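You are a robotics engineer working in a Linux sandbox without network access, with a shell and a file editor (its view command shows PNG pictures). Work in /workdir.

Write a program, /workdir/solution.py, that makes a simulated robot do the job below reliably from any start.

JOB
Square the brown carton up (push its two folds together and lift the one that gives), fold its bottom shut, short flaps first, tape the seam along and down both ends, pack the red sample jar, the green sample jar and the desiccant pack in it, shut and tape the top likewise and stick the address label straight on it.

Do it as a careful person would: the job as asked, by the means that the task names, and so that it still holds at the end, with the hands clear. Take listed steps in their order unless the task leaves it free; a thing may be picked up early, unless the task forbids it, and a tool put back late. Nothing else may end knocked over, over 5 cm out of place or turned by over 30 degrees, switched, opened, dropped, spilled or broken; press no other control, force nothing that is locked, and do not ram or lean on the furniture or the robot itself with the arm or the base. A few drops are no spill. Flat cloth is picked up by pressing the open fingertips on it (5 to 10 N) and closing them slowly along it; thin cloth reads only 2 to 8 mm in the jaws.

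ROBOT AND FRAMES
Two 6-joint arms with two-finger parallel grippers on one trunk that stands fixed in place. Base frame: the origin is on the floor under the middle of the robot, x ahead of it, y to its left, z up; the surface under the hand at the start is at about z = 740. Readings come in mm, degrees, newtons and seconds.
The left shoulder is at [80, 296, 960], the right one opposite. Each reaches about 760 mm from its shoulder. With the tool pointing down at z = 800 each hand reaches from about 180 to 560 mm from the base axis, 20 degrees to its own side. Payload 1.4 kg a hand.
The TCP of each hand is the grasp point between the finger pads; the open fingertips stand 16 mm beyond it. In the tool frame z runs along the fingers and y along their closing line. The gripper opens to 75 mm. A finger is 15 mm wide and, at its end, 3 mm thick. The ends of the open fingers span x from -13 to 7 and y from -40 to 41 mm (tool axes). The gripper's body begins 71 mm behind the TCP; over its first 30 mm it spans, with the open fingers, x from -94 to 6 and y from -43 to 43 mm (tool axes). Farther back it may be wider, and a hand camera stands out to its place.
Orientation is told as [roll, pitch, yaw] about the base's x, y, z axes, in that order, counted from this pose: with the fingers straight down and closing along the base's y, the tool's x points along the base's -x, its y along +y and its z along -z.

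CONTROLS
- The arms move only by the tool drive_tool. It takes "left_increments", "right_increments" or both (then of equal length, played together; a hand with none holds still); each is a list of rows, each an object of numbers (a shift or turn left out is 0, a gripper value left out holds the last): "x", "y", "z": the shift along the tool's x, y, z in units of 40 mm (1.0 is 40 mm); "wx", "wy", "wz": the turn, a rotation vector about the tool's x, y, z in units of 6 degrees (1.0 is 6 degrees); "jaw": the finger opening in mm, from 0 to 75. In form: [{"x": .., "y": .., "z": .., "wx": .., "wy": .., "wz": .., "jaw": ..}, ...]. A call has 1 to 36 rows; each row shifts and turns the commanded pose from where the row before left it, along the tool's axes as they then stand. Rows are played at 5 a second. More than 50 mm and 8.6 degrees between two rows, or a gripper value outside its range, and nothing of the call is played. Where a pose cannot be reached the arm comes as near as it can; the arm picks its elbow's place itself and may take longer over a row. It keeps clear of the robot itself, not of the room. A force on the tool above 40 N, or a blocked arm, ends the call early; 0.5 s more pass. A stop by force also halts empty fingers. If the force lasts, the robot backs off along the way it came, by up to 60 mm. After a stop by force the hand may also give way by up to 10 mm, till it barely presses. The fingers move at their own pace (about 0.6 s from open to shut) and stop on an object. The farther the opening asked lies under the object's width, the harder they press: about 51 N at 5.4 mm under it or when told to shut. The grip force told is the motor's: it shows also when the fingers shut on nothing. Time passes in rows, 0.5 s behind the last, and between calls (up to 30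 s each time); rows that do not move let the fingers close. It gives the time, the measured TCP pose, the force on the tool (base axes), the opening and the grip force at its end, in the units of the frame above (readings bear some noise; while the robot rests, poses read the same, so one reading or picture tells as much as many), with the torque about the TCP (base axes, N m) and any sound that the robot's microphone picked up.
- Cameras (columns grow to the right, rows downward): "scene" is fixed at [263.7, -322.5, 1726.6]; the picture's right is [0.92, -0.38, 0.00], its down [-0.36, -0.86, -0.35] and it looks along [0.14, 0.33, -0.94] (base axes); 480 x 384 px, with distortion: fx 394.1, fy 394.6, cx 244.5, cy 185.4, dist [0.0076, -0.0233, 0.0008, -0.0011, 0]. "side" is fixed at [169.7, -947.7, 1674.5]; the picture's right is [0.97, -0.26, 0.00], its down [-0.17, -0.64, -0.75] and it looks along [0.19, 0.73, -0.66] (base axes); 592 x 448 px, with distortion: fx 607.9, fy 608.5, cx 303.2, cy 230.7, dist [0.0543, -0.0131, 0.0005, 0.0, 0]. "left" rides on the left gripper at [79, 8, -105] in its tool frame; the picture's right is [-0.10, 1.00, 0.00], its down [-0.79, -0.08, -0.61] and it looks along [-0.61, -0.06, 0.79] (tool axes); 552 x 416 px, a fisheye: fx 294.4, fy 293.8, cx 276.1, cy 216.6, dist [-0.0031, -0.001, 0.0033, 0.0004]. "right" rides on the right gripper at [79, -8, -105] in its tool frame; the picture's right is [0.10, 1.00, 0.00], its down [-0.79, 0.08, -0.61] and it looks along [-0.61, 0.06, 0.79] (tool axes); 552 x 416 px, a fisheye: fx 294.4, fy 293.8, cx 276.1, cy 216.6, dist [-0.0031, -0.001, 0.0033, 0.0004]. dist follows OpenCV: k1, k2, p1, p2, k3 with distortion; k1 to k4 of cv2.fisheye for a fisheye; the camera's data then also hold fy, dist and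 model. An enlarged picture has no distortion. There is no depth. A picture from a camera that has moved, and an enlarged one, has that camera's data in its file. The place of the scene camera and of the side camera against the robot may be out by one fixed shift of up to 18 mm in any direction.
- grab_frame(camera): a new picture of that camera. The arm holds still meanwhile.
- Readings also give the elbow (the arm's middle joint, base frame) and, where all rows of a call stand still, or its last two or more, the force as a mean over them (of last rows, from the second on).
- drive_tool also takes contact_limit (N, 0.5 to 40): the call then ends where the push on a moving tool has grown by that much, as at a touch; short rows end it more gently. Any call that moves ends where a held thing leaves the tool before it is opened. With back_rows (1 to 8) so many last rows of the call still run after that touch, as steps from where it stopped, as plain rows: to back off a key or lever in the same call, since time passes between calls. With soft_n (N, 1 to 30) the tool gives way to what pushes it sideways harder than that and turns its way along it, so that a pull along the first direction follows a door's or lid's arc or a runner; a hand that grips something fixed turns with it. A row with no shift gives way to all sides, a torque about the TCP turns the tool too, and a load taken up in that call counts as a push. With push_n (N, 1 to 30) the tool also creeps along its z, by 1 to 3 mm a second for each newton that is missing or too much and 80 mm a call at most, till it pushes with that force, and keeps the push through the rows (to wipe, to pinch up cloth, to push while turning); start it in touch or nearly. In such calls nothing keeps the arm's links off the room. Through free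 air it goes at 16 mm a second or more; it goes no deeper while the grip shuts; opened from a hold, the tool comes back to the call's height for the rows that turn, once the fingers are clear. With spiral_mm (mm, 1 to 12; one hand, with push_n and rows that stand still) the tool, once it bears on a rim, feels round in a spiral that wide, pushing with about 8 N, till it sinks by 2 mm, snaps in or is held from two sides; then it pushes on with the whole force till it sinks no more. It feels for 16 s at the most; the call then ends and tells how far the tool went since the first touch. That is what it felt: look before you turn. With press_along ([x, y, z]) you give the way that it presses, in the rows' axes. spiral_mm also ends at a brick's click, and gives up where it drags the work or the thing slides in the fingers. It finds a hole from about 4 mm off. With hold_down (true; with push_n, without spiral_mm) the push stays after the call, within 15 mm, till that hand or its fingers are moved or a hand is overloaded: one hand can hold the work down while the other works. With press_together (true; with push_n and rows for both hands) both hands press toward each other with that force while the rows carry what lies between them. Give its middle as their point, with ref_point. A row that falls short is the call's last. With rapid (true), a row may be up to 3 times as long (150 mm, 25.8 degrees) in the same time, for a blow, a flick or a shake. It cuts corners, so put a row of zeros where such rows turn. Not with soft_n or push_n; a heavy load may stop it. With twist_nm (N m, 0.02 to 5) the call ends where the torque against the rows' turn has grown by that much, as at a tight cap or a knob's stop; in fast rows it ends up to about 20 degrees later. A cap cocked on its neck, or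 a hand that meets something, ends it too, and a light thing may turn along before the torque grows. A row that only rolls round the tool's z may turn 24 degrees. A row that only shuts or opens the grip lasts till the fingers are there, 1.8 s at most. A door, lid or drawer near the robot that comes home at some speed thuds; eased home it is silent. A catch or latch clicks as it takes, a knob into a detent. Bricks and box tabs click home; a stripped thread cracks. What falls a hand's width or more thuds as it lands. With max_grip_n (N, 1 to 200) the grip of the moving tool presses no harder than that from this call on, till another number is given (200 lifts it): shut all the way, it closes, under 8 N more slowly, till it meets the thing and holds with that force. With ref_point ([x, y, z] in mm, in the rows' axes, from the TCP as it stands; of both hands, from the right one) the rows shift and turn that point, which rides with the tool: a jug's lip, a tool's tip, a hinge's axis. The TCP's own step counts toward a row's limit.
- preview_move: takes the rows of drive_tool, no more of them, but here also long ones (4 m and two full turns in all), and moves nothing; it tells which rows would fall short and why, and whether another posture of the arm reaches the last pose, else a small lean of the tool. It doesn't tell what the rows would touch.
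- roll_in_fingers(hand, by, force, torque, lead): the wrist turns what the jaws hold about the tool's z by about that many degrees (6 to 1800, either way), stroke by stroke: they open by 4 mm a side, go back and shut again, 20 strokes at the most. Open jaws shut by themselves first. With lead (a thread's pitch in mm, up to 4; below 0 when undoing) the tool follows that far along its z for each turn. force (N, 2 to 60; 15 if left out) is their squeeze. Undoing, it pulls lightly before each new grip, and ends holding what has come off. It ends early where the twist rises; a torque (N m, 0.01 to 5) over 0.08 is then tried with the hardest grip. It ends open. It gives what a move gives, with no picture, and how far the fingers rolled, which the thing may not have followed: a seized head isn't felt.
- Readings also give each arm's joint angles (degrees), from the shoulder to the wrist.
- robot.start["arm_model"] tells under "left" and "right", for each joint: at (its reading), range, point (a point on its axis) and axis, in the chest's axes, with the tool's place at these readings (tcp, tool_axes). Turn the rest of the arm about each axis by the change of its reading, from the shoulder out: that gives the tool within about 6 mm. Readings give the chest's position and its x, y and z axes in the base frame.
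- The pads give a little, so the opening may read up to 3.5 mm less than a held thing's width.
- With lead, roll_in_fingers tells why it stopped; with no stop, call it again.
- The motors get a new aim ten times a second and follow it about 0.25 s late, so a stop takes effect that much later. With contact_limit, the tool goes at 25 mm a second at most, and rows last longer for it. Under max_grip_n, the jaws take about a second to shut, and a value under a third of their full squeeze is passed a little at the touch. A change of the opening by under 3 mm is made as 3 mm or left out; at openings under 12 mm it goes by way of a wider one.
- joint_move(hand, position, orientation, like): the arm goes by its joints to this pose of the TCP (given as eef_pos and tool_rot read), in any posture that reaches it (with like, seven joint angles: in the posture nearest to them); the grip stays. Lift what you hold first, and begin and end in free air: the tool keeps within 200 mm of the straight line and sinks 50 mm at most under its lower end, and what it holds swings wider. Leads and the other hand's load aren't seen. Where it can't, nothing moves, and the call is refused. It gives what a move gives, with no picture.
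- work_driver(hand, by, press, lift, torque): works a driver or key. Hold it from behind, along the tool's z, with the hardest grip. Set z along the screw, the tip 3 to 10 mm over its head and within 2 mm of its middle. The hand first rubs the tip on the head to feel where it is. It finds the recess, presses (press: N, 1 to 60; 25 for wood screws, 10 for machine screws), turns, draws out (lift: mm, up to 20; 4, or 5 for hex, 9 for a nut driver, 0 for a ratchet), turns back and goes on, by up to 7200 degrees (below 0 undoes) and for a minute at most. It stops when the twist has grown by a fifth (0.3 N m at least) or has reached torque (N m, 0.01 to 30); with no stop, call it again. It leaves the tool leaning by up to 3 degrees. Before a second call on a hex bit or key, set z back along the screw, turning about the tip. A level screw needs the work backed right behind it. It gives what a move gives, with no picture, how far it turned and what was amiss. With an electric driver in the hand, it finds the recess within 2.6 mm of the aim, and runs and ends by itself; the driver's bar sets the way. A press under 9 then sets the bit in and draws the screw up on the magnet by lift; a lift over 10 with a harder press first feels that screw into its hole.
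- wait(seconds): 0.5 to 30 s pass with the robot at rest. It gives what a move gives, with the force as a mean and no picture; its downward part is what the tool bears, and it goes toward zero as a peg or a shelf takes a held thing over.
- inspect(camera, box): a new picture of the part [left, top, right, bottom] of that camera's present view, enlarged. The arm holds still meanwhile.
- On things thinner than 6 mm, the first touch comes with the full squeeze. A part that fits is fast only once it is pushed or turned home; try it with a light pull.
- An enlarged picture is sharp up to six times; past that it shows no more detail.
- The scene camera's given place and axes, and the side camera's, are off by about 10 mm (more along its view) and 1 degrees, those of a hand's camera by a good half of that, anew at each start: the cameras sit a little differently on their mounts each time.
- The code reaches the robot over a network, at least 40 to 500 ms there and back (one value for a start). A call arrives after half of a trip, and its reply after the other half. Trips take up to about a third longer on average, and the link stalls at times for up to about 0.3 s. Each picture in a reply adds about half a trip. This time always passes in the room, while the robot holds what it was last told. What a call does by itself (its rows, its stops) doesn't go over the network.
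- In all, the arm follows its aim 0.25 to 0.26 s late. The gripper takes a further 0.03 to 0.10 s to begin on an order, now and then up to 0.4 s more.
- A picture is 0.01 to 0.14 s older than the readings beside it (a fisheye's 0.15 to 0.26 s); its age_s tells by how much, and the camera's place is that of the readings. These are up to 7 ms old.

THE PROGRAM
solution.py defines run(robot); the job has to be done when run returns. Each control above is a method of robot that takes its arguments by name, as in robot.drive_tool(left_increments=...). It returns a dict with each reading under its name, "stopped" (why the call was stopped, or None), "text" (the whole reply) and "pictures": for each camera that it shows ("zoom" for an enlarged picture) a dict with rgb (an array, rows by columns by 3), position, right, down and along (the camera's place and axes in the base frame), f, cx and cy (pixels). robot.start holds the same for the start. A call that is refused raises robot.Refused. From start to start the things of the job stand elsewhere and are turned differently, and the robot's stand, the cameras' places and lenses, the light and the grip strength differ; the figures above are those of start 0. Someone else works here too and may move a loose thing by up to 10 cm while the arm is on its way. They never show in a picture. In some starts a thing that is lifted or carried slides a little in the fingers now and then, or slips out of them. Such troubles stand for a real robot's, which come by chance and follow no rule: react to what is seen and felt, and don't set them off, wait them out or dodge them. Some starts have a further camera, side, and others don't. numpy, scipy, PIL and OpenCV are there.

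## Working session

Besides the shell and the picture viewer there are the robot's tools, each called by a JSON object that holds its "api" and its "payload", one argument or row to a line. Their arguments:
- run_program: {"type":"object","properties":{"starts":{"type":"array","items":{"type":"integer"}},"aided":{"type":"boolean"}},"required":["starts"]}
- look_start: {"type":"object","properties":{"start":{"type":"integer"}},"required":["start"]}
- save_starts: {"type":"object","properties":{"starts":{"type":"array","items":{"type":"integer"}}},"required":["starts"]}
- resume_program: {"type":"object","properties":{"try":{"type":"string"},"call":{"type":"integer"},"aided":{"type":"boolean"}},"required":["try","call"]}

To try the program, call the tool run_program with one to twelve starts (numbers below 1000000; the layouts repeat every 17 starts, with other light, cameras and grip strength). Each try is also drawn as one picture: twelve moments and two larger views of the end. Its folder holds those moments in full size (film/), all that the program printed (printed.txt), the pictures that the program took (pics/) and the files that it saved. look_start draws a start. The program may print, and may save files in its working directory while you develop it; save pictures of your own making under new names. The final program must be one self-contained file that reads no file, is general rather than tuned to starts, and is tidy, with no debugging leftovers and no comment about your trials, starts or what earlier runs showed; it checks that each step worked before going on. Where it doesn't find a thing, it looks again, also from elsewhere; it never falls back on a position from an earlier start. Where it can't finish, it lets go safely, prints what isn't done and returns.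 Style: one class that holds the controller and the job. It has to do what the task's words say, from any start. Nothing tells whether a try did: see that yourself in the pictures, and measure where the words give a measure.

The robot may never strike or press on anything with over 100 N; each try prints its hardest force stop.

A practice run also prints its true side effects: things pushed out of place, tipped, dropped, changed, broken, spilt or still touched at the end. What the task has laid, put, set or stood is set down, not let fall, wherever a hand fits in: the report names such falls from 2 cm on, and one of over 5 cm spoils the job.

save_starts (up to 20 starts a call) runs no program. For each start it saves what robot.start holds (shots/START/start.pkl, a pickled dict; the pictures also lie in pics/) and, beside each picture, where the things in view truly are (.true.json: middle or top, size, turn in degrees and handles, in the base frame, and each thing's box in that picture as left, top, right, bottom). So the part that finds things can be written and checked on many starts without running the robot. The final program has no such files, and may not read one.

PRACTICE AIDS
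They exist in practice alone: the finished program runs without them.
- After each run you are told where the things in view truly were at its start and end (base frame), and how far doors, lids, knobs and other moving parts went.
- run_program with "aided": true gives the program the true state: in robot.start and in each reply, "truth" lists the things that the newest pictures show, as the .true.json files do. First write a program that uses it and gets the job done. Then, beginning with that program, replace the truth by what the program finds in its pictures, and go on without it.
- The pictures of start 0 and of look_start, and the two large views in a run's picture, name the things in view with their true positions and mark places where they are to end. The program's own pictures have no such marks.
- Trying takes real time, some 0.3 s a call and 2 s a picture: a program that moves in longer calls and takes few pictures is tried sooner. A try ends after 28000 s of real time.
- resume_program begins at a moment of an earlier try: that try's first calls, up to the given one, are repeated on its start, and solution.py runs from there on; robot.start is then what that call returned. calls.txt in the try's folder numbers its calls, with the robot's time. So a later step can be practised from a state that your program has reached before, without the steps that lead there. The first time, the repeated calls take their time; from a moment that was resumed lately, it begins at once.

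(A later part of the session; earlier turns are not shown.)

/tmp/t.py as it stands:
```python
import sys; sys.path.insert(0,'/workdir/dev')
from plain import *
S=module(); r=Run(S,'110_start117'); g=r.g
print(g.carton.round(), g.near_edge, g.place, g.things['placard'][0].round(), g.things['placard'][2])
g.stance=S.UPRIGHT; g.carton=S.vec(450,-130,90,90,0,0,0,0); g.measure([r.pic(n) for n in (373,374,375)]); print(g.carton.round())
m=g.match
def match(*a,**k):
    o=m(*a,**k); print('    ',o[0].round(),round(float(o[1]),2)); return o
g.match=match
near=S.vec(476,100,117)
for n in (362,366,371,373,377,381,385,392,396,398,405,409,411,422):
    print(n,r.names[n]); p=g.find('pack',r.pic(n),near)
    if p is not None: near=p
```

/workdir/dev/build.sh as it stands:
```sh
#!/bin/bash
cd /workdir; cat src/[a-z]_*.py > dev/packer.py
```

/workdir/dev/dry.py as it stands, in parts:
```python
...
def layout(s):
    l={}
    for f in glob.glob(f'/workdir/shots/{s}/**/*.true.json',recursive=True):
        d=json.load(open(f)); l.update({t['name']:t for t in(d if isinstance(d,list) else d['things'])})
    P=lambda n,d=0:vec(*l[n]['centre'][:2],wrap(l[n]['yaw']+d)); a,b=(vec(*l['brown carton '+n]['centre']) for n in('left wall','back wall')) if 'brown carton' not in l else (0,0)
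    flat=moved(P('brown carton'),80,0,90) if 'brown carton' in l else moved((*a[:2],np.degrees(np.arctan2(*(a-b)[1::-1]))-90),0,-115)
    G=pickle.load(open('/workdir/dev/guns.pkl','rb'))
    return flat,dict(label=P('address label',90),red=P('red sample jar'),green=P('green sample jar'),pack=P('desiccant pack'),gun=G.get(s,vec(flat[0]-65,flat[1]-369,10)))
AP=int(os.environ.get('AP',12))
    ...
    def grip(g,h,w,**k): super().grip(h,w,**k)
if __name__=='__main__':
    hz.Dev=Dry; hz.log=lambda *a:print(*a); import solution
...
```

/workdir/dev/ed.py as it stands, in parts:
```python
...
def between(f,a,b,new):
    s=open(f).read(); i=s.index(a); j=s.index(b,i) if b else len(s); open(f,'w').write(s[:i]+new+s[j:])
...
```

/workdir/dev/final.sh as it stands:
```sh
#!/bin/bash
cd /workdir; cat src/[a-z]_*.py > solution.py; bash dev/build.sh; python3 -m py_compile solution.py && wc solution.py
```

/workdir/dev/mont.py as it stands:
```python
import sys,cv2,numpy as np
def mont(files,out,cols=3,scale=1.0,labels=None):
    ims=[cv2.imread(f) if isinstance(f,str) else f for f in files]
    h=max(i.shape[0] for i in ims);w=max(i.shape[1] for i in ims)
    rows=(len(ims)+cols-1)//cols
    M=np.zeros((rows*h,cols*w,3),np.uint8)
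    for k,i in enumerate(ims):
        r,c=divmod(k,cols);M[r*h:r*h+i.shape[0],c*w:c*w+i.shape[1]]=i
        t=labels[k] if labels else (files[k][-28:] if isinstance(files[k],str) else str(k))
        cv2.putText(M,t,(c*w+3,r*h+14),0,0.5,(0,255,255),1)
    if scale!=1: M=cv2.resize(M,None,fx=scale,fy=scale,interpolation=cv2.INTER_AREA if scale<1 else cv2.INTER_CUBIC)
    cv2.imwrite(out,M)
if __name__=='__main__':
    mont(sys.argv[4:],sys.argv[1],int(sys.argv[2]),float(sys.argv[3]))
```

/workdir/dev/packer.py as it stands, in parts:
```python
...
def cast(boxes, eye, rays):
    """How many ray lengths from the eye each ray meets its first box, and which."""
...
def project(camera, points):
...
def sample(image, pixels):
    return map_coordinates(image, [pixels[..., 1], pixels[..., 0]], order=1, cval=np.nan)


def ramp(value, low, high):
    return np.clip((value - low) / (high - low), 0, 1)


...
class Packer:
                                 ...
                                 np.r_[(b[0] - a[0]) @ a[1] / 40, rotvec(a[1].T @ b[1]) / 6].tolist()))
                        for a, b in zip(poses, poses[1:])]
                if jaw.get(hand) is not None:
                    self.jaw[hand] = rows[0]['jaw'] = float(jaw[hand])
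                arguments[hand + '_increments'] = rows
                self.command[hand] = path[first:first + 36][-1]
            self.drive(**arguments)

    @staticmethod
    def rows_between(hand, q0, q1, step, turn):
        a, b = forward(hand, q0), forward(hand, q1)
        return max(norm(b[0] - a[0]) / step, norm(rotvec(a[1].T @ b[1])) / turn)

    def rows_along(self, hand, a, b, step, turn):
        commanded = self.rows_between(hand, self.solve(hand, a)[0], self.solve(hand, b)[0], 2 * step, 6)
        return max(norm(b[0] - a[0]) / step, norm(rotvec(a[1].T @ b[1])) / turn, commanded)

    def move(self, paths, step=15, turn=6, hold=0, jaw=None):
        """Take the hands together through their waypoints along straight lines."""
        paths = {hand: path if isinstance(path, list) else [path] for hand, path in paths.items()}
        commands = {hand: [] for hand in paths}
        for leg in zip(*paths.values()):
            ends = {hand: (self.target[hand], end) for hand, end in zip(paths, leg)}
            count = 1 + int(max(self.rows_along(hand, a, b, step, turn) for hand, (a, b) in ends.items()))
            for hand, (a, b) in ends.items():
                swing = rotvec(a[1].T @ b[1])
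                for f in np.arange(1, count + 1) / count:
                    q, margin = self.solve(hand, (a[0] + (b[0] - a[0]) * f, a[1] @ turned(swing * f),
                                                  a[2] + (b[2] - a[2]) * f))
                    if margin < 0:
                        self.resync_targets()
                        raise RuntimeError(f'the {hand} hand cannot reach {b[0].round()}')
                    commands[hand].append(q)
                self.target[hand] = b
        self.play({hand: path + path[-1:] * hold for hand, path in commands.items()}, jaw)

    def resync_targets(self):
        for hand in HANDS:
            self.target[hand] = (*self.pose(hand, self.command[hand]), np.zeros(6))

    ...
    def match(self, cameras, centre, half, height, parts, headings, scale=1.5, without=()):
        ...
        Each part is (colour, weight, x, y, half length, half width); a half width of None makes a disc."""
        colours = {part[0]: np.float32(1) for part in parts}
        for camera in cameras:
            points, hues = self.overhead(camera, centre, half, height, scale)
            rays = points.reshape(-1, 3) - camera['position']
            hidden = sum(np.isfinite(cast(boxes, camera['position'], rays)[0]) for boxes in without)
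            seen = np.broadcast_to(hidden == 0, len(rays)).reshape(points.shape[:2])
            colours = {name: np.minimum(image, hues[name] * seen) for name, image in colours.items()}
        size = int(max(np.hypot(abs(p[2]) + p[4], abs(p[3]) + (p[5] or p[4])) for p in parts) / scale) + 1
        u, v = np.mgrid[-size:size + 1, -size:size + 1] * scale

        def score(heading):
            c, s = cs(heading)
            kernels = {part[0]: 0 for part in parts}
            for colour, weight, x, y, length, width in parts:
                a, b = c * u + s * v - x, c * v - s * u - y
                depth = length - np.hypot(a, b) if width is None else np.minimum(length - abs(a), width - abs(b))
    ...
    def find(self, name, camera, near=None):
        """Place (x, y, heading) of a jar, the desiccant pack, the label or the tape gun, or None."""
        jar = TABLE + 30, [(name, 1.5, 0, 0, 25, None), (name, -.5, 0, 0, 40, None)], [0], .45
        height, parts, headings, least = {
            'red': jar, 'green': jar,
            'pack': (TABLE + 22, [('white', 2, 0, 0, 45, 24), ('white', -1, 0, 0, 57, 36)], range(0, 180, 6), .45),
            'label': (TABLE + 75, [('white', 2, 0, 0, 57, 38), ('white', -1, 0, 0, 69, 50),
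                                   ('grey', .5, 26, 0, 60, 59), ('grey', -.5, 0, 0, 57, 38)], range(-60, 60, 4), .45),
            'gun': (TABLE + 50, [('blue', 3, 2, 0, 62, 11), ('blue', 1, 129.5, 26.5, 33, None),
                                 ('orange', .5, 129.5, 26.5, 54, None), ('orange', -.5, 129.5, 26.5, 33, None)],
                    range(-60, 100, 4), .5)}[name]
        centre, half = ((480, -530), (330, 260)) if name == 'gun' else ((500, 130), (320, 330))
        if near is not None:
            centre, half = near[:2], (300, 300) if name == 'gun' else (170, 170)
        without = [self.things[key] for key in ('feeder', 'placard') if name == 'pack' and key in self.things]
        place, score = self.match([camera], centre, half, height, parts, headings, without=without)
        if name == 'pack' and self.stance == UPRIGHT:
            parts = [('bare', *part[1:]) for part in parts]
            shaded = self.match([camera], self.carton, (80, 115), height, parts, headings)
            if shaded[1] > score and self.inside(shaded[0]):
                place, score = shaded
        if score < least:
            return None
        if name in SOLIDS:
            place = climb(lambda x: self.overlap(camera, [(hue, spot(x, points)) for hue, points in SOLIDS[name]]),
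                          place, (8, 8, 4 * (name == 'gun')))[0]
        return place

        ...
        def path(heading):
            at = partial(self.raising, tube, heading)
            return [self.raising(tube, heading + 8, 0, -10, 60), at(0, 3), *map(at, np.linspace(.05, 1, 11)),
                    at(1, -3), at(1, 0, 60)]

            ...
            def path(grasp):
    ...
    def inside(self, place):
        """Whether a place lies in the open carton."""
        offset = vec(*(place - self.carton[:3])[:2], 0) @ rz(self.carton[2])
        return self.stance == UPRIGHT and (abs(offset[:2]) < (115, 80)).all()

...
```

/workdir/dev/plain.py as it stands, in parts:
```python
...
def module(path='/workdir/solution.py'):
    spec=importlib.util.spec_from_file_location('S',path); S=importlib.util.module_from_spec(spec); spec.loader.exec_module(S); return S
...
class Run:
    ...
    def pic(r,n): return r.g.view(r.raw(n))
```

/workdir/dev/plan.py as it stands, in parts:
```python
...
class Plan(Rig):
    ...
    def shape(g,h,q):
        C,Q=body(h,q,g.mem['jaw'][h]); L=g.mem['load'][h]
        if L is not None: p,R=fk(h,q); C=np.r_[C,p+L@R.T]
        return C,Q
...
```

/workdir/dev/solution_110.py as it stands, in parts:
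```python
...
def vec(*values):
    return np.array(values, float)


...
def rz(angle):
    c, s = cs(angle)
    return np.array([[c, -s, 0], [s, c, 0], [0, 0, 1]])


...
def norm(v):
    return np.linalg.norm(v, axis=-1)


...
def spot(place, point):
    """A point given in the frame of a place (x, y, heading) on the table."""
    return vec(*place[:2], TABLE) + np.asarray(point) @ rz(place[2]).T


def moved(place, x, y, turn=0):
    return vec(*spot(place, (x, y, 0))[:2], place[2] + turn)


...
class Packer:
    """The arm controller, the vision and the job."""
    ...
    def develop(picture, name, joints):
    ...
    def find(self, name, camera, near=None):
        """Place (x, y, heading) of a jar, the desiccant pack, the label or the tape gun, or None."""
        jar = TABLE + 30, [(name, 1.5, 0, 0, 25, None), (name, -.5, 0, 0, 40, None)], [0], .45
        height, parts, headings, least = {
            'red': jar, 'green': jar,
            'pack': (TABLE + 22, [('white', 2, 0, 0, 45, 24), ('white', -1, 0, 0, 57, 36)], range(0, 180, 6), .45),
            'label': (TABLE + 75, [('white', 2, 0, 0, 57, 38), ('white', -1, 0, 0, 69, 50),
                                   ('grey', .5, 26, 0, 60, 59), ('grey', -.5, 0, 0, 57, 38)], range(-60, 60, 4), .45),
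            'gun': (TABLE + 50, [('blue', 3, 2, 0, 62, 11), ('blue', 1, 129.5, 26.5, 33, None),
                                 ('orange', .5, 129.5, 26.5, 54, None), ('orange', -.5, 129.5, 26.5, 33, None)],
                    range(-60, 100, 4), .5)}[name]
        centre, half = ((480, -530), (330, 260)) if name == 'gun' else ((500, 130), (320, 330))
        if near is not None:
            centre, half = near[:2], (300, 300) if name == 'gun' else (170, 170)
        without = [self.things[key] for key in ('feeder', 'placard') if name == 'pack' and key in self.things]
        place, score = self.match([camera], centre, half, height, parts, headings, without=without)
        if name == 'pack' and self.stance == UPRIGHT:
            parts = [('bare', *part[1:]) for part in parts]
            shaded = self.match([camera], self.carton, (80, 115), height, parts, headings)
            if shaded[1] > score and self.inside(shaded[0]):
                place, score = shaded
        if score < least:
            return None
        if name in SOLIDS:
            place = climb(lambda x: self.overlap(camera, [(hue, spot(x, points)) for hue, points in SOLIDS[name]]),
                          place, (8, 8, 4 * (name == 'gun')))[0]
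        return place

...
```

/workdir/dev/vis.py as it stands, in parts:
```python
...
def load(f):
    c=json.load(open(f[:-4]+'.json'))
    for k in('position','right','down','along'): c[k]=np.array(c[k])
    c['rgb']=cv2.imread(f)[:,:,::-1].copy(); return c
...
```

```bash
cd /workdir
grep -n "def shot" -A8 dev/hz.py; grep -n "def shoot" -A10 dev/hz.py; grep -n "def mine" -A6 dev/hz.py;  grep -n "def resume" -A8 dev/hz.py; for r in $(ls -d runs/* | sed 's/runs.//;s/_.*//' | sort -u | tail -22); do echo -n "$r:$(ls runs/${r}_*/shot_*.pkl 2>/dev/null | wc -l) "; done; df -h /workdir | tail -1
```

```text
9:def shot(run,n):
10-    n,p,t=pickle.load(open(f'/workdir/runs/{run}/shot_{n}.pkl','rb')); p['rgb']=cv2.imdecode(p.pop('png'),1); return Packer.develop(p,p['name'],p['joints'])
11-class Link:
12-    def __init__(s,robot): s.r=robot; s.start=robot.start; s.Refused=robot.Refused; s.n=0; s.truth={}; s.seen=[]; s.absorb(robot.start); s.t=0
13-    def absorb(s,r):
14-        if r.get('truth'): s.seen=[t['name'] for t in r['truth']]; s.truth.update({t['name'].replace('brown carton ','').replace('brown ',''):t|{'n':s.n} for t in r['truth']})
15-    def __getattr__(s,k):
16-        def f(**a):
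17-            r=getattr(s.r,k)(**a); s.n+=1; s.absorb(r); s.t=r.get('time_s',s.t); x=r.get('text','')
37:    def shoot(g,*a,**k):
38-        p=super().shoot(*a,**k); pickle.dump((g.robot.n,{k:v for k,v in p.items() if k not in('light','warm','hues','evidence','rgb')}|{'png':cv2.imencode('.png',p['rgb'])[1]},copy.deepcopy(g.robot.truth)),open(f'shot_{g.robot.n}.pkl','wb')); return p
39-    def T(g,n): return g.robot.truth.get(n)
40-    def mine(g,x):
41-        "a true place in the program's frame"
42-        true,pl=g.gauge; return moved(pl,*((vec(*x[:2],TABLE)-spot(true,(0,0,0)))@rz(true[2]))[:2],x[2]-true[2])
43-    def calibrate(g):
44-        super().calibrate(); t=g.T('carton')
45-        if t: g.gauge=moved((*t['centre'][:2],t['yaw']),80,0,90),g.carton[:3].copy(); log('gauge',g.gauge[1]-g.gauge[0])
46-    def angs(g,tag='',fresh=True):
47-        if not g.robot.truth: return
40:    def mine(g,x):
41-        "a true place in the program's frame"
42-        true,pl=g.gauge; return moved(pl,*((vec(*x[:2],TABLE)-spot(true,(0,0,0)))@rz(true[2]))[:2],x[2]-true[2])
43-    def calibrate(g):
44-        super().calibrate(); t=g.T('carton')
45-        if t: g.gauge=moved((*t['centre'][:2],t['yaw']),80,0,90),g.carton[:3].copy(); log('gauge',g.gauge[1]-g.gauge[0])
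46-    def angs(g,tag='',fresh=True):
29:    def resume(g,run,name):
30-        d,g.robot.n,g.robot.truth=pickle.load(open(f'/workdir/runs/{run}/at_{name}.pkl','rb')); g.__dict__.update(d); old=g.__dict__.pop('shut',None)
31-        if old is not None:
32-            g.taped={INVERTED}|({UPRIGHT} if name=='tape2' else set()); g.tries[UPRIGHT,'press_long']=1; g.gun_home=vec(347,-570,10)
33-            if name=='tape2': g.expect(flaps=[90]*4)
34-        if type(g.robot.r).__name__=='Fake': g.robot.r.adopt(g)
35-    def parked(g,n):
36-        g.command=dict(PARKED); g.resync_targets(); g.robot.n=n; g.reading=g.robot.start
37-    def shoot(g,*a,**k):
089:849 090:959 091:8 092:1235 093:1342 094:8 095:8 096:1024 097:17 098:16 099:1592 100:8 101:2013 102:42 103:36 104:2144 105:54 106:2351 107:0 108:114 109:356 110:0 /dev/vda        252G   14G   68G  17% /
```

```bash
cd /workdir && cp -r src dev/src_110 && python3 - <<'EOF'
import sys; sys.path.insert(0,'/workdir/dev'); from ed import *
import inspect,ed; print(inspect.getsource(ed))
EOF
grep -n "overhead\|'white'" src/*.py
```

```text
import os; os.chdir('/workdir')
def sub(f,a,b,n=1):
    s=open(f).read(); assert s.count(a)>=1,(f,a); open(f,'w').write(s.replace(a,b) if n==0 else s.replace(a,b,n))
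def between(f,a,b,new):
    s=open(f).read(); i=s.index(a); j=s.index(b,i) if b else len(s); open(f,'w').write(s[:i]+new+s[j:])
A,B,C,D,E,F='src/a_head.py','src/b_arm.py','src/c_see.py','src/d_erect.py','src/e_close.py','src/f_fill.py'
G='src/g_label.py'
H='src/h_job.py'

src/c_see.py:139:    def overhead(camera, centre, half, height, scale):
src/c_see.py:148:        hues['white'] = ramp(light, .08, .22) * ramp(abs(warm), .4, .25)
src/c_see.py:157:            points, hues = self.overhead(camera, centre, half, height, scale)
src/c_see.py:399:            'pack': (TABLE + 22, [('white', 2, 0, 0, 45, 24), ('white', -1, 0, 0, 57, 36)], range(0, 180, 6), .45),
src/c_see.py:400:            'label': (TABLE + 75, [('white', 2, 0, 0, 57, 38), ('white', -1, 0, 0, 69, 50),
src/f_fill.py:90:            parts = [('white', 2, 0, 0, length, width), ('white', -1, 0, 0, length + 12, width + 12)]
```

```bash
cd /workdir && python3 - <<'EOF'
import sys; sys.path.insert(0,'/workdir/dev'); from ed import *
between(C,"    @staticmethod\n    def overhead","    def match(",'''    @staticmethod
    def overhead(camera, centre, half, height, scale, without):
        """The picture's hues, but for what some boxes hide, redrawn on a level plane with x down the rows and
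        y along the columns.  A patch is white, and in every direction too short for a lit stretch of table."""
        x, y = (centre[k] + scale * np.arange(-int(half[k] / scale), int(half[k] / scale) + 1) for k in (0, 1))
        points = np.stack(np.broadcast_arrays(x[:, None], y[None], height), -1)
        pixels, rays = project(camera, points), points.reshape(-1, 3) - camera['position']
        hidden = sum(np.isfinite(cast(boxes, camera['position'], rays)[0]) for boxes in without)
        seen = np.broadcast_to(hidden == 0, len(rays)).reshape(points.shape[:2])
        light, warm = sample(camera['light'], pixels), sample(camera['warm'], pixels)
        grey = (abs(warm) < .15) & (light > -.7)
        light = light - (np.median(light[grey]) if grey.any() else 0)
        reach = int(75 / scale)
        u, v = np.mgrid[-reach:reach + 1, -reach:reach + 1]
        lines = [np.uint8((abs(u * s - v * c) < .5) & (np.hypot(u, v) < reach)) for c, s in map(cs, range(0, 180, 15))]
        lit = np.float32(np.maximum(np.nan_to_num(light, nan=9), 0) * seen)
        stretches = np.max([cv2.morphologyEx(lit, cv2.MORPH_OPEN, line) for line in lines], 0)
        hues = {name: sample(image, pixels) for name, image in camera['hues'].items()}
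        for name, ground in (('white', 0), ('patch', stretches)):
            hues[name] = ramp(light - ground, .08, .22) * ramp(abs(warm), .4, .25)
        hues['grey'] = ramp(light, -.45, -.7) * ramp(warm, .4, .25)
        return points, {name: np.float32(np.nan_to_num(image) * seen) for name, image in hues.items()}

''')
between(C,"            points, hues = self.overhead(","        size = int(max(",'''            points, hues = self.overhead(camera, centre, half, height, scale, without)
            colours = {name: np.minimum(image, hues[name]) for name, image in colours.items()}
''')
sub(C,"[('white', 2, 0, 0, 45, 24), ('white', -1, 0, 0, 57, 36)]","[('patch', 2, 0, 0, 45, 24), ('patch', -1, 0, 0, 57, 36)]")
sub(F,"[('white', 2, 0, 0, length, width), ('white', -1, 0, 0, length + 12, width + 12)]","[('patch', 2, 0, 0, length, width), ('patch', -1, 0, 0, length + 12, width + 12)]")
EOF
bash dev/final.sh; time python3 /tmp/t.py | grep -v " 0.0[0-9]*$"; sed -n 20,28p dev/hz.py; grep -n "def locate" -A6 dev/hz.py
```

```text
  1990  13351 107043 solution.py
[ 458. -168.   34.    2.    0.    0.    0.    0.] 274.0 {'label': array([536., 217.,   0.])} [[ 817. -105.  852.]] [[100. 300. 200.]]
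[ 459. -161.   91.   88.    4.    2.    1.    3.]
362 zoom
     [576.  68.  59.] 0.84
366 left
     [575.  72.  61.] 0.78
371 left
     [486.  49.  64.] 0.72
373 zoom
     [485.  48.  64.] 0.69
377 left
     [485.  49.  64.] 0.7
381 left
     [486.  56.  62.] 0.53
385 right
     [484.  52.  61.] 0.44
     [497. -67.   0.] 0.14
392 right
     [478.  62.  90.] 0.13
396 right
398 right
405 zoom
     [485.  48.  64.] 0.68
409 right
411 right
422 zoom
     [485.  48.  64.] 0.68
            for w in('sound','heard','microphone'):
                if w in x.lower(): log(f'#{s.n} SOUND',[l for l in x.split('\n') if w in l.lower()][0][:120]); break
            return r
        return f
class Dev(Packer):
    def __init__(g,robot): super().__init__(Link(robot)); g.shots=[]; g.slack=27
    def mark(g,name,quiet=False):
        d={k:v for k,v in g.__dict__.items() if k not in('robot','shots','clouds','loud','cameras','until','most')}; d['held']=d['held'] and (*d['held'][:2],None); d['reading']={k:v for k,v in g.reading.items() if k!='pictures'}
        pickle.dump((d,g.robot.n,g.robot.truth),open(f'at_{name}.pkl','wb')); quiet or log(f'== {name} call {g.robot.n} t={g.robot.t}')
53:    def locate(g,*a,**k):
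54-        try: super().locate(*a,**k)
55-        finally: g.angs(f'seen {g.carton.round().astype(int)} |',False); g.mark(str(g.robot.n),True)
56-    def measure(g,cams):
57-        pickle.dump((g.stance,g.carton.copy(),g.rival),open(f'prior_{g.robot.n}.pkl','wb')); super().measure(cams)
58-    def peek(g,cam='side',at=None,r=220):
59-        if type(g.robot.r).__name__=='Fake': return
real	0m4.474s
user	0m4.550s
sys	0m0.114s
```

```bash
cd /workdir && cat > dev/evpack.py <<'EOF'
import sys; sys.path.insert(0,'/workdir/dev')
from plain import *
import multiprocessing as mp
cv2.setNumThreads(1)
OLD,NEW=module('/workdir/dev/solution_110.py'),module()
NAME=sys.argv[2] if len(sys.argv)>2 else 'pack'
TRUE=dict(red='red sample jar',green='green sample jar',pack='desiccant pack')[NAME]
def one(run):
    S=NEW; out=[]; rng=np.random.default_rng(1)
    num=lambda p:sorted(int(f.split('_')[-1][:-4]) for f in glob.glob(f'/workdir/runs/{run}/{p}_[0-9]*.pkl'))
    marks=num('at')
    if not marks: return out
    for n in num('shot'):
        if n<marks[0]-12: continue
        m=max([k for k in marks if k<=n] or [marks[0]])
        _,p,T=pickle.load(open(f'/workdir/runs/{run}/shot_{n}.pkl','rb')); t=T.get(TRUE)
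        d=pickle.load(open(f'/workdir/runs/{run}/at_{m}.pkl','rb'))[0]
        if not t or 'gauge' not in d or NAME not in d['things']: continue
        gs=[]
        for M in (OLD,NEW): g=object.__new__(M.Packer); g.__dict__.update(d); gs.append(g)
        true,pl=d['gauge']; at=S.moved(pl,*((S.vec(*t['centre'][:2],S.TABLE)-S.spot(true,(0,0,0)))@S.rz(true[2]))[:2],t['yaw']+90-true[2])
        p['rgb']=cv2.imdecode(p.pop('png'),1); c=g.view(S.Packer.develop(p,p['name'],p['joints']))
        ray=S.vec(*at[:2],762)-c['position']; px=S.project(c,S.vec(*at[:2],762)); H,W=c['light'].shape
        aimed=p['name']!='scene' and ray@c['axes'][:,2]>.85*S.norm(ray) and -ray[2]>.6*S.norm(ray) and S.norm(ray)<450
        inview=p['name']=='scene' and 25<px[0]<W-25 and 25<px[1]<H-25
        if not aimed and rng.random()>(.3 if inview else .1): continue
        for kind,near in (('near',at+np.r_[rng.uniform(-60,60,2),0]),('far',S.vec(rng.uniform(300,600),rng.uniform(-500,300),0))):
            r=[g.find(NAME,c,near) for g in gs]
            out.append((run,n,p['name'],kind,'aimed' if aimed else 'inview' if inview else 'other',t['n']==n,t['centre'][2],at,r))
    return out
if __name__=='__main__':
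    runs=[os.path.basename(r) for k in sys.argv[1].split(',') for r in sorted(glob.glob(f'/workdir/runs/{k}_start*'))]
    with mp.Pool(2) as P: R=sum(P.map(one,runs,1),[])
    pickle.dump(R,open(f'/tmp/ev{NAME}.pkl','wb'))
    from collections import Counter
    C=Counter()
    for run,n,cam,kind,view,fresh,z,at,r in R:
        v=tuple('none' if x is None else 'ok' if np.hypot(*(x-at)[:2])<22 else 'FALSE' for x in r); C[kind,view,v]+=1
        if v[1]=='FALSE' or v==('ok','none'): print(run,n,cam,kind,view,fresh,z,at.round(),[x if x is None else x.round() for x in r])
    for k in sorted(C): print(k,C[k])
EOF
time python3 dev/evpack.py 099,101,104,106 2>&1 | tail -70
```

```text
104_start79 395 left far aimed True 752.0 [370.  76. -31.] [array([369.,  75.,  59.]), None]
104_start81 134 left near other True 752.0 [569. 170. 150.] [array([570., 167.,  54.]), None]
104_start81 161 scene near other True 752.0 [569. 170. 150.] [array([564., 163.,  61.]), None]
104_start81 186 left near other True 752.0 [569. 170. 150.] [array([575., 168.,  56.]), None]
104_start81 186 left far other True 752.0 [569. 170. 150.] [array([575., 168.,  56.]), None]
104_start81 320 left near aimed True 752.0 [569. 170. 150.] [array([ 501., -223.,    0.]), array([ 501., -223.,    0.])]
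104_start81 320 left far aimed True 752.0 [569. 170. 150.] [array([ 501., -223.,    0.]), array([ 501., -223.,    0.])]
104_start81 397 scene far inview True 752.0 [397.  81. 149.] [array([399.,  83.,  59.]), None]
104_start83 199 left near other True 752.0 [576.  79. 150.] [array([576.,  78.,  62.]), None]
104_start83 199 left far other True 752.0 [576.  79. 150.] [array([577.,  79.,  64.]), None]
104_start83 274 left far aimed True 752.0 [576.  79. 150.] [array([ 505., -218.,  162.]), array([ 505., -218.,  162.])]
106_start75 310 scene far inview True 752.0 [488.  93. 180.] [array([485.,  89.,  85.]), None]
106_start75 376 left far aimed True 752.0 [442.  39. 216.] [array([443.,  36., 127.]), None]
106_start80 438 left far aimed True 752.0 [377. 155.  -7.] [array([ 499., -262.,  167.]), array([ 499., -262.,  167.])]
106_start85 248 scene near other True 752.0 [424. 299. -84.] [array([421., 293.,   0.]), None]
106_start85 254 scene near other True 752.0 [424. 299. -84.] [array([421., 294.,   0.]), None]
106_start85 286 left near aimed True 752.0 [424. 299. -84.] [array([ 472., -112.,   76.]), array([ 472., -112.,   76.])]
106_start85 286 left far aimed True 752.0 [424. 299. -84.] [array([281., -35.,   0.]), array([ 472., -112.,   76.])]
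106_start86 324 left near aimed True 752.0 [495. 280. 148.] [array([484., 252.,   0.]), array([484., 252.,   0.])]
106_start86 324 left far aimed True 752.0 [495. 280. 148.] [array([491., 252.,   0.]), array([484., 252.,   0.])]
106_start86 326 left near aimed True 752.0 [495. 280. 148.] [array([495., 254.,  18.]), array([495., 254.,  18.])]
106_start86 326 left far aimed True 752.0 [495. 280. 148.] [array([494., 254.,  18.]), array([494., 254.,  18.])]
106_start86 466 scene near other True 752.0 [358.  66. 149.] [array([358.,  63.,  59.]), None]
106_start88 160 scene near other True 752.0 [382. 178. 149.] [array([383., 176.,  58.]), None]
106_start88 190 scene near other True 752.0 [382. 178. 149.] [array([383., 176.,  58.]), None]
106_start88 190 scene far other True 752.0 [382. 178. 149.] [array([388., 177.,  61.]), None]
106_start89 292 left far aimed True 752.0 [393. 157.  94.] [array([398., 157.,   0.]), None]
106_start94 304 left near aimed True 752.0 [547. 231. 149.] [array([ 507., -169.,   90.]), array([ 507., -169.,   90.])]
106_start94 304 left far aimed True 752.0 [547. 231. 149.] [array([ 304., -399.,   97.]), array([ 507., -169.,   90.])]
106_start94 320 left near aimed True 752.0 [547. 231. 149.] [array([544., 207.,   0.]), array([540., 207.,   0.])]
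106_start95 194 scene near inview True 752.0 [320. 257.  20.] [array([318., 255., 110.]), None]
106_start95 205 scene near other True 752.0 [320. 257.  20.] [array([319., 248., 114.]), None]
106_start98 216 left far other True 752.0 [486.  65.  74.] [array([474.,  64., 163.]), None]
106_start98 398 scene far inview True 752.0 [486.  65.  74.] [array([424., -33.,   0.]), array([424., -33.,   0.])]
106_start99 414 left far aimed True 752.0 [381.  80. -31.] [array([381.,  83.,  58.]), None]
('far', 'aimed', ('FALSE', 'FALSE')) 21
('far', 'aimed', ('FALSE', 'none')) 54
('far', 'aimed', ('FALSE', 'ok')) 3
('far', 'aimed', ('none', 'none')) 178
('far', 'aimed', ('ok', 'FALSE')) 1
('far', 'aimed', ('ok', 'none')) 6
('far', 'aimed', ('ok', 'ok')) 66
('far', 'inview', ('FALSE', 'FALSE')) 2
('far', 'inview', ('FALSE', 'none')) 22
('far', 'inview', ('FALSE', 'ok')) 2
('far', 'inview', ('none', 'none')) 81
('far', 'inview', ('ok', 'none')) 2
('far', 'inview', ('ok', 'ok')) 41
('far', 'other', ('FALSE', 'FALSE')) 2
('far', 'other', ('FALSE', 'none')) 36
('far', 'other', ('none', 'none')) 271
('far', 'other', ('ok', 'none')) 5
('far', 'other', ('ok', 'ok')) 14
('near', 'aimed', ('FALSE', 'FALSE')) 22
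('near', 'aimed', ('FALSE', 'none')) 4
('near', 'aimed', ('FALSE', 'ok')) 1
('near', 'aimed', ('none', 'none')) 11
('near', 'aimed', ('ok', 'none')) 1
('near', 'aimed', ('ok', 'ok')) 290
('near', 'inview', ('FALSE', 'none')) 3
('near', 'inview', ('FALSE', 'ok')) 1
('near', 'inview', ('none', 'none')) 2
('near', 'inview', ('ok', 'none')) 1
('near', 'inview', ('ok', 'ok')) 143
('near', 'other', ('FALSE', 'FALSE')) 3
('near', 'other', ('FALSE', 'none')) 23
('near', 'other', ('FALSE', 'ok')) 1
('near', 'other', ('none', 'none')) 256
('near', 'other', ('ok', 'none')) 18
('near', 'other', ('ok', 'ok')) 27
real	4m43.096s
user	9m0.462s
sys	0m3.811s
```

```bash
cd /workdir && cat > /tmp/t2.py <<'EOF'
import sys; sys.path.insert(0,'/workdir/dev')
from plain import *
from mont import mont
S=module(); R=pickle.load(open('/tmp/evpack.pkl','rb')); ims=[];labs=[];seen=set()
for run,n,cam,kind,view,fresh,z,at,r in R:
    v=tuple('none' if x is None else 'ok' if np.hypot(*(x-at)[:2])<22 else 'FALSE' for x in r)
    if (v[1]=='FALSE' or v==('ok','none') and kind=='near' and view!='other') and (run,n) not in seen:
        seen.add((run,n))
        marks=sorted(int(f.split('_')[-1][:-4]) for f in glob.glob(f'/workdir/runs/{run}/at_[0-9]*.pkl')); m=max([k for k in marks if k<=n] or [marks[0]])
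        g=object.__new__(S.Packer); g.__dict__.update(pickle.load(open(f'/workdir/runs/{run}/at_{m}.pkl','rb'))[0])
        _,p,T=pickle.load(open(f'/workdir/runs/{run}/shot_{n}.pkl','rb')); p['rgb']=cv2.imdecode(p.pop('png'),1); c=g.view(S.Packer.develop(p,p['name'],p['joints']))
        im=c['rgb'][...,::-1].copy()
        if r[1] is not None: cv2.polylines(im,[S.project(c,S.spot(r[1],[(45,24,22),(45,-24,22),(-45,-24,22),(-45,24,22)])).astype(np.int32)],True,(0,0,255),2)
        ims.append(im); labs.append(f'{run} {n} m{m} z{z:.0f} in{int(r[1] is not None and g.inside(r[1]))}')
print(len(ims)); mont(ims[:35],'/tmp/m.png',7,.42,labs); print('\n'.join(' | '.join(labs[i:i+7]) for i in range(0,len(labs),7)))
EOF
python3 /tmp/t2.py
```

```text
37
099_start51 267 m265 z752 in1 | 099_start53 149 m145 z752 in0 | 099_start54 335 m333 z752 in1 | 099_start59 63 m45 z752 in0 | 099_start59 309 m307 z752 in1 | 099_start60 313 m311 z752 in1 | 099_start60 331 m327 z752 in0
099_start61 324 m322 z752 in1 | 099_start63 183 m174 z752 in0 | 101_start53 396 m394 z785 in0 | 101_start53 410 m408 z785 in0 | 101_start53 412 m408 z785 in0 | 101_start53 423 m421 z785 in0 | 101_start60 297 m295 z752 in1
101_start60 315 m311 z752 in0 | 101_start60 351 m342 z752 in1 | 101_start63 394 m392 z752 in1 | 101_start66 286 m284 z752 in1 | 101_start68 276 m274 z752 in1 | 101_start68 367 m365 z752 in1 | 101_start69 320 m316 z752 in0
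101_start71 399 m389 z752 in1 | 104_start74 375 m373 z752 in1 | 104_start75 318 m316 z752 in0 | 104_start75 362 m360 z752 in0 | 104_start76 303 m301 z752 in1 | 104_start78 329 m327 z752 in1 | 104_start81 320 m318 z752 in1
104_start83 274 m272 z752 in1 | 106_start80 438 m436 z752 in1 | 106_start85 286 m284 z752 in1 | 106_start86 324 m322 z752 in0 | 106_start86 326 m322 z752 in0 | 106_start94 304 m302 z752 in1 | 106_start94 320 m318 z752 in0
106_start95 194 m185 z752 in0 | 106_start98 398 m389 z752 in1
```

View /tmp/m.png

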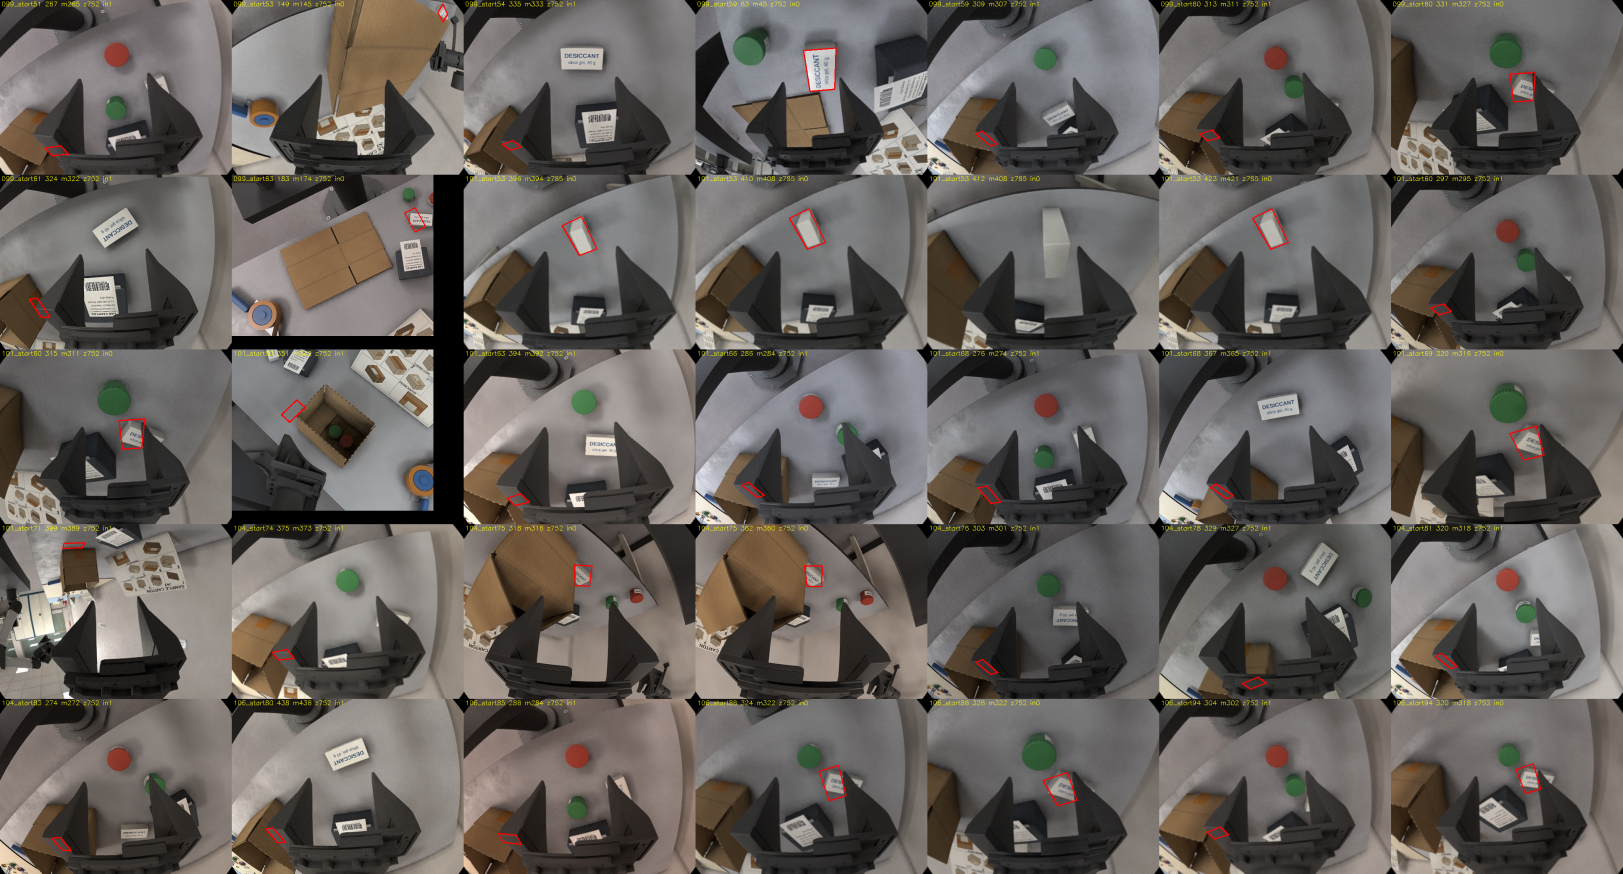

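```bash
cd /workdir && python3 - <<'EOF'
import sys; sys.path.insert(0,'/workdir/dev'); from ed import *
sub(C,"hidden = sum(np.isfinite(cast(boxes, camera['position'], rays)[0]) for boxes in without)","hidden = sum(cast(boxes, camera['position'], rays)[0] < 1 for boxes in without)")
sub(C,"shaded = self.match([camera], self.carton, (80, 115), height, parts, headings)","shaded = self.match([camera], self.carton, (80, 115), height, parts, headings,\n                                without=[self.things['carton']])")
EOF
bash dev/final.sh; grep -n "things\['carton'\]\|'carton'" src/*.py | cut -c1-150; time python3 dev/evpack.py 099,101,104,106 2>&1 | grep "^(" 
```

```text
  1991  13354 107099 solution.py
src/b_arm.py:242:    def room(self, paths, without=('carton',), opening=None, enough=-np.inf, beside=()):
src/c_see.py:225:        self.things['carton'] = self.boards(self.carton)
src/c_see.py:419:                                without=[self.things['carton']])
src/d_erect.py:72:        room = self.room(self.plan_opening(self.footprint()), ('carton', 'gun', *GOODS), 0)
src/d_erect.py:82:            return min(self.room(self.plan_opening(place), ('carton', *without), 0), self.leeway(place, place))
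src/e_close.py:334:        posture = self.choose(postures, plan, good=6, without=('carton', 'gun', *GOODS))
src/g_label.py:18:            self.things['carton'] = self.boards(np.r_[self.stations[TAPING] - option[0] * EY, self.carton[3:]])
src/g_label.py:77:                       [(place[2], pitch) for pitch in (15, 30)], opening, ('carton',))
('far', 'aimed', ('FALSE', 'FALSE')) 3
('far', 'aimed', ('FALSE', 'none')) 71
('far', 'aimed', ('FALSE', 'ok')) 4
('far', 'aimed', ('none', 'none')) 178
('far', 'aimed', ('ok', 'FALSE')) 1
('far', 'aimed', ('ok', 'none')) 6
('far', 'aimed', ('ok', 'ok')) 66
('far', 'inview', ('FALSE', 'FALSE')) 2
('far', 'inview', ('FALSE', 'none')) 22
('far', 'inview', ('FALSE', 'ok')) 2
('far', 'inview', ('none', 'none')) 81
('far', 'inview', ('ok', 'FALSE')) 2
('far', 'inview', ('ok', 'none')) 2
('far', 'inview', ('ok', 'ok')) 39
('far', 'other', ('FALSE', 'FALSE')) 1
('far', 'other', ('FALSE', 'none')) 37
('far', 'other', ('none', 'none')) 271
('far', 'other', ('ok', 'none')) 5
('far', 'other', ('ok', 'ok')) 14
('near', 'aimed', ('FALSE', 'FALSE')) 12
('near', 'aimed', ('FALSE', 'none')) 10
('near', 'aimed', ('FALSE', 'ok')) 5
('near', 'aimed', ('none', 'none')) 11
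('near', 'aimed', ('ok', 'none')) 1
('near', 'aimed', ('ok', 'ok')) 290
('near', 'inview', ('FALSE', 'FALSE')) 1
('near', 'inview', ('FALSE', 'none')) 3
('near', 'inview', ('none', 'none')) 2
('near', 'inview', ('ok', 'FALSE')) 1
('near', 'inview', ('ok', 'none')) 1
('near', 'inview', ('ok', 'ok')) 142
('near', 'other', ('FALSE', 'FALSE')) 3
('near', 'other', ('FALSE', 'none')) 23
('near', 'other', ('FALSE', 'ok')) 1
('near', 'other', ('none', 'none')) 255
('near', 'other', ('none', 'ok')) 1
('near', 'other', ('ok', 'none')) 18
('near', 'other', ('ok', 'ok')) 27
real	4m0.231s
user	7m50.157s
sys	0m3.153s
```

```bash
cd /workdir && for c in red green; do python3 dev/evpack.py 101,104,106 $c 2>&1 | tail -32 | cut -c1-150; done
```

```text
101_start73 295 left near aimed True 760.0 [395. 222. 255.] [array([421., 231.,   0.]), array([421., 231.,   0.])]
101_start73 295 left far aimed True 760.0 [395. 222. 255.] [array([422., 230.,   0.]), array([422., 230.,   0.])]
106_start86 296 right near other True 760.0 [317. 185. 248.] [array([305., 211.,   0.]), array([305., 211.,   0.])]
('far', 'aimed', ('FALSE', 'FALSE')) 1
('far', 'aimed', ('none', 'none')) 101
('far', 'aimed', ('ok', 'ok')) 25
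('far', 'inview', ('none', 'none')) 65
('far', 'inview', ('ok', 'ok')) 33
('far', 'other', ('none', 'none')) 217
('far', 'other', ('ok', 'ok')) 14
('near', 'aimed', ('FALSE', 'FALSE')) 1
('near', 'aimed', ('none', 'none')) 2
('near', 'aimed', ('ok', 'ok')) 124
('near', 'inview', ('ok', 'ok')) 98
('near', 'other', ('FALSE', 'FALSE')) 1
('near', 'other', ('none', 'none')) 196
('near', 'other', ('ok', 'ok')) 34
104_start74 314 left far other True 760.0 [308. 299.  59.] [array([ 402., -528.,    0.]), array([ 402., -528.,    0.])]
104_start80 64 right near aimed True 760.0 [441. 103. 231.] [array([415.,  70.,   0.]), array([415.,  70.,   0.])]
104_start80 511 left far other True 760.0 [331. 181. 261.] [array([ 419., -561.,    0.]), array([ 419., -561.,    0.])]
106_start88 126 right near other True 760.0 [373. 293.  12.] [array([376., 315.,   0.]), array([376., 315.,   0.])]
106_start95 345 left near aimed True 760.0 [537. 275.  18.] [array([500., 283.,   0.]), array([500., 283.,   0.])]
('far', 'aimed', ('none', 'none')) 160
('far', 'aimed', ('ok', 'ok')) 54
('far', 'inview', ('none', 'none')) 77
('far', 'inview', ('ok', 'ok')) 43
('far', 'other', ('FALSE', 'FALSE')) 2
('far', 'other', ('none', 'none')) 217
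('far', 'other', ('ok', 'ok')) 21
('near', 'aimed', ('FALSE', 'FALSE')) 2
('near', 'aimed', ('none', 'none')) 4
('near', 'aimed', ('ok', 'ok')) 208
('near', 'inview', ('none', 'none')) 5
('near', 'inview', ('ok', 'ok')) 115
('near', 'other', ('FALSE', 'FALSE')) 1
('near', 'other', ('none', 'none')) 194
('near', 'other', ('ok', 'ok')) 45
```

```bash
cd /workdir && sed -i "s/if (v\[1\]=='FALSE' or v==('ok','none') and kind=='near' and view!='other') and/if (v[1]=='FALSE' and (cam=='scene' or v[0]=='ok' or kind=='far') or v==('ok','none') and kind=='near' and view!='other') and/; s/,7,.42,labs/,5,.55,labs/" /tmp/t2.py && python3 /tmp/t2.py; sed -n '/def note_placard/,/^$/p' src/c_see.py
```

```text
11
099_start59 63 m45 z752 in0 | 099_start59 347 m338 z752 in1 | 099_start63 183 m174 z752 in0 | 101_start53 412 m408 z785 in0 | 101_start53 423 m421 z785 in0 | 101_start60 351 m342 z752 in1 | 101_start67 376 m362 z759 in1
106_start75 406 m380 z759 in1 | 106_start86 324 m322 z752 in0 | 106_start86 326 m322 z752 in0 | 106_start95 194 m185 z752 in0
    def note_placard(self, flat):
        """The placard leans back somewhere behind the flat carton."""
        foot = vec(max(655, flat[0] + 190), -105, TABLE)
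        self.things['placard'] = (foot + ry(25) @ (100, 0, 170))[None], ry(25)[None], vec((100, 300, 200))
```

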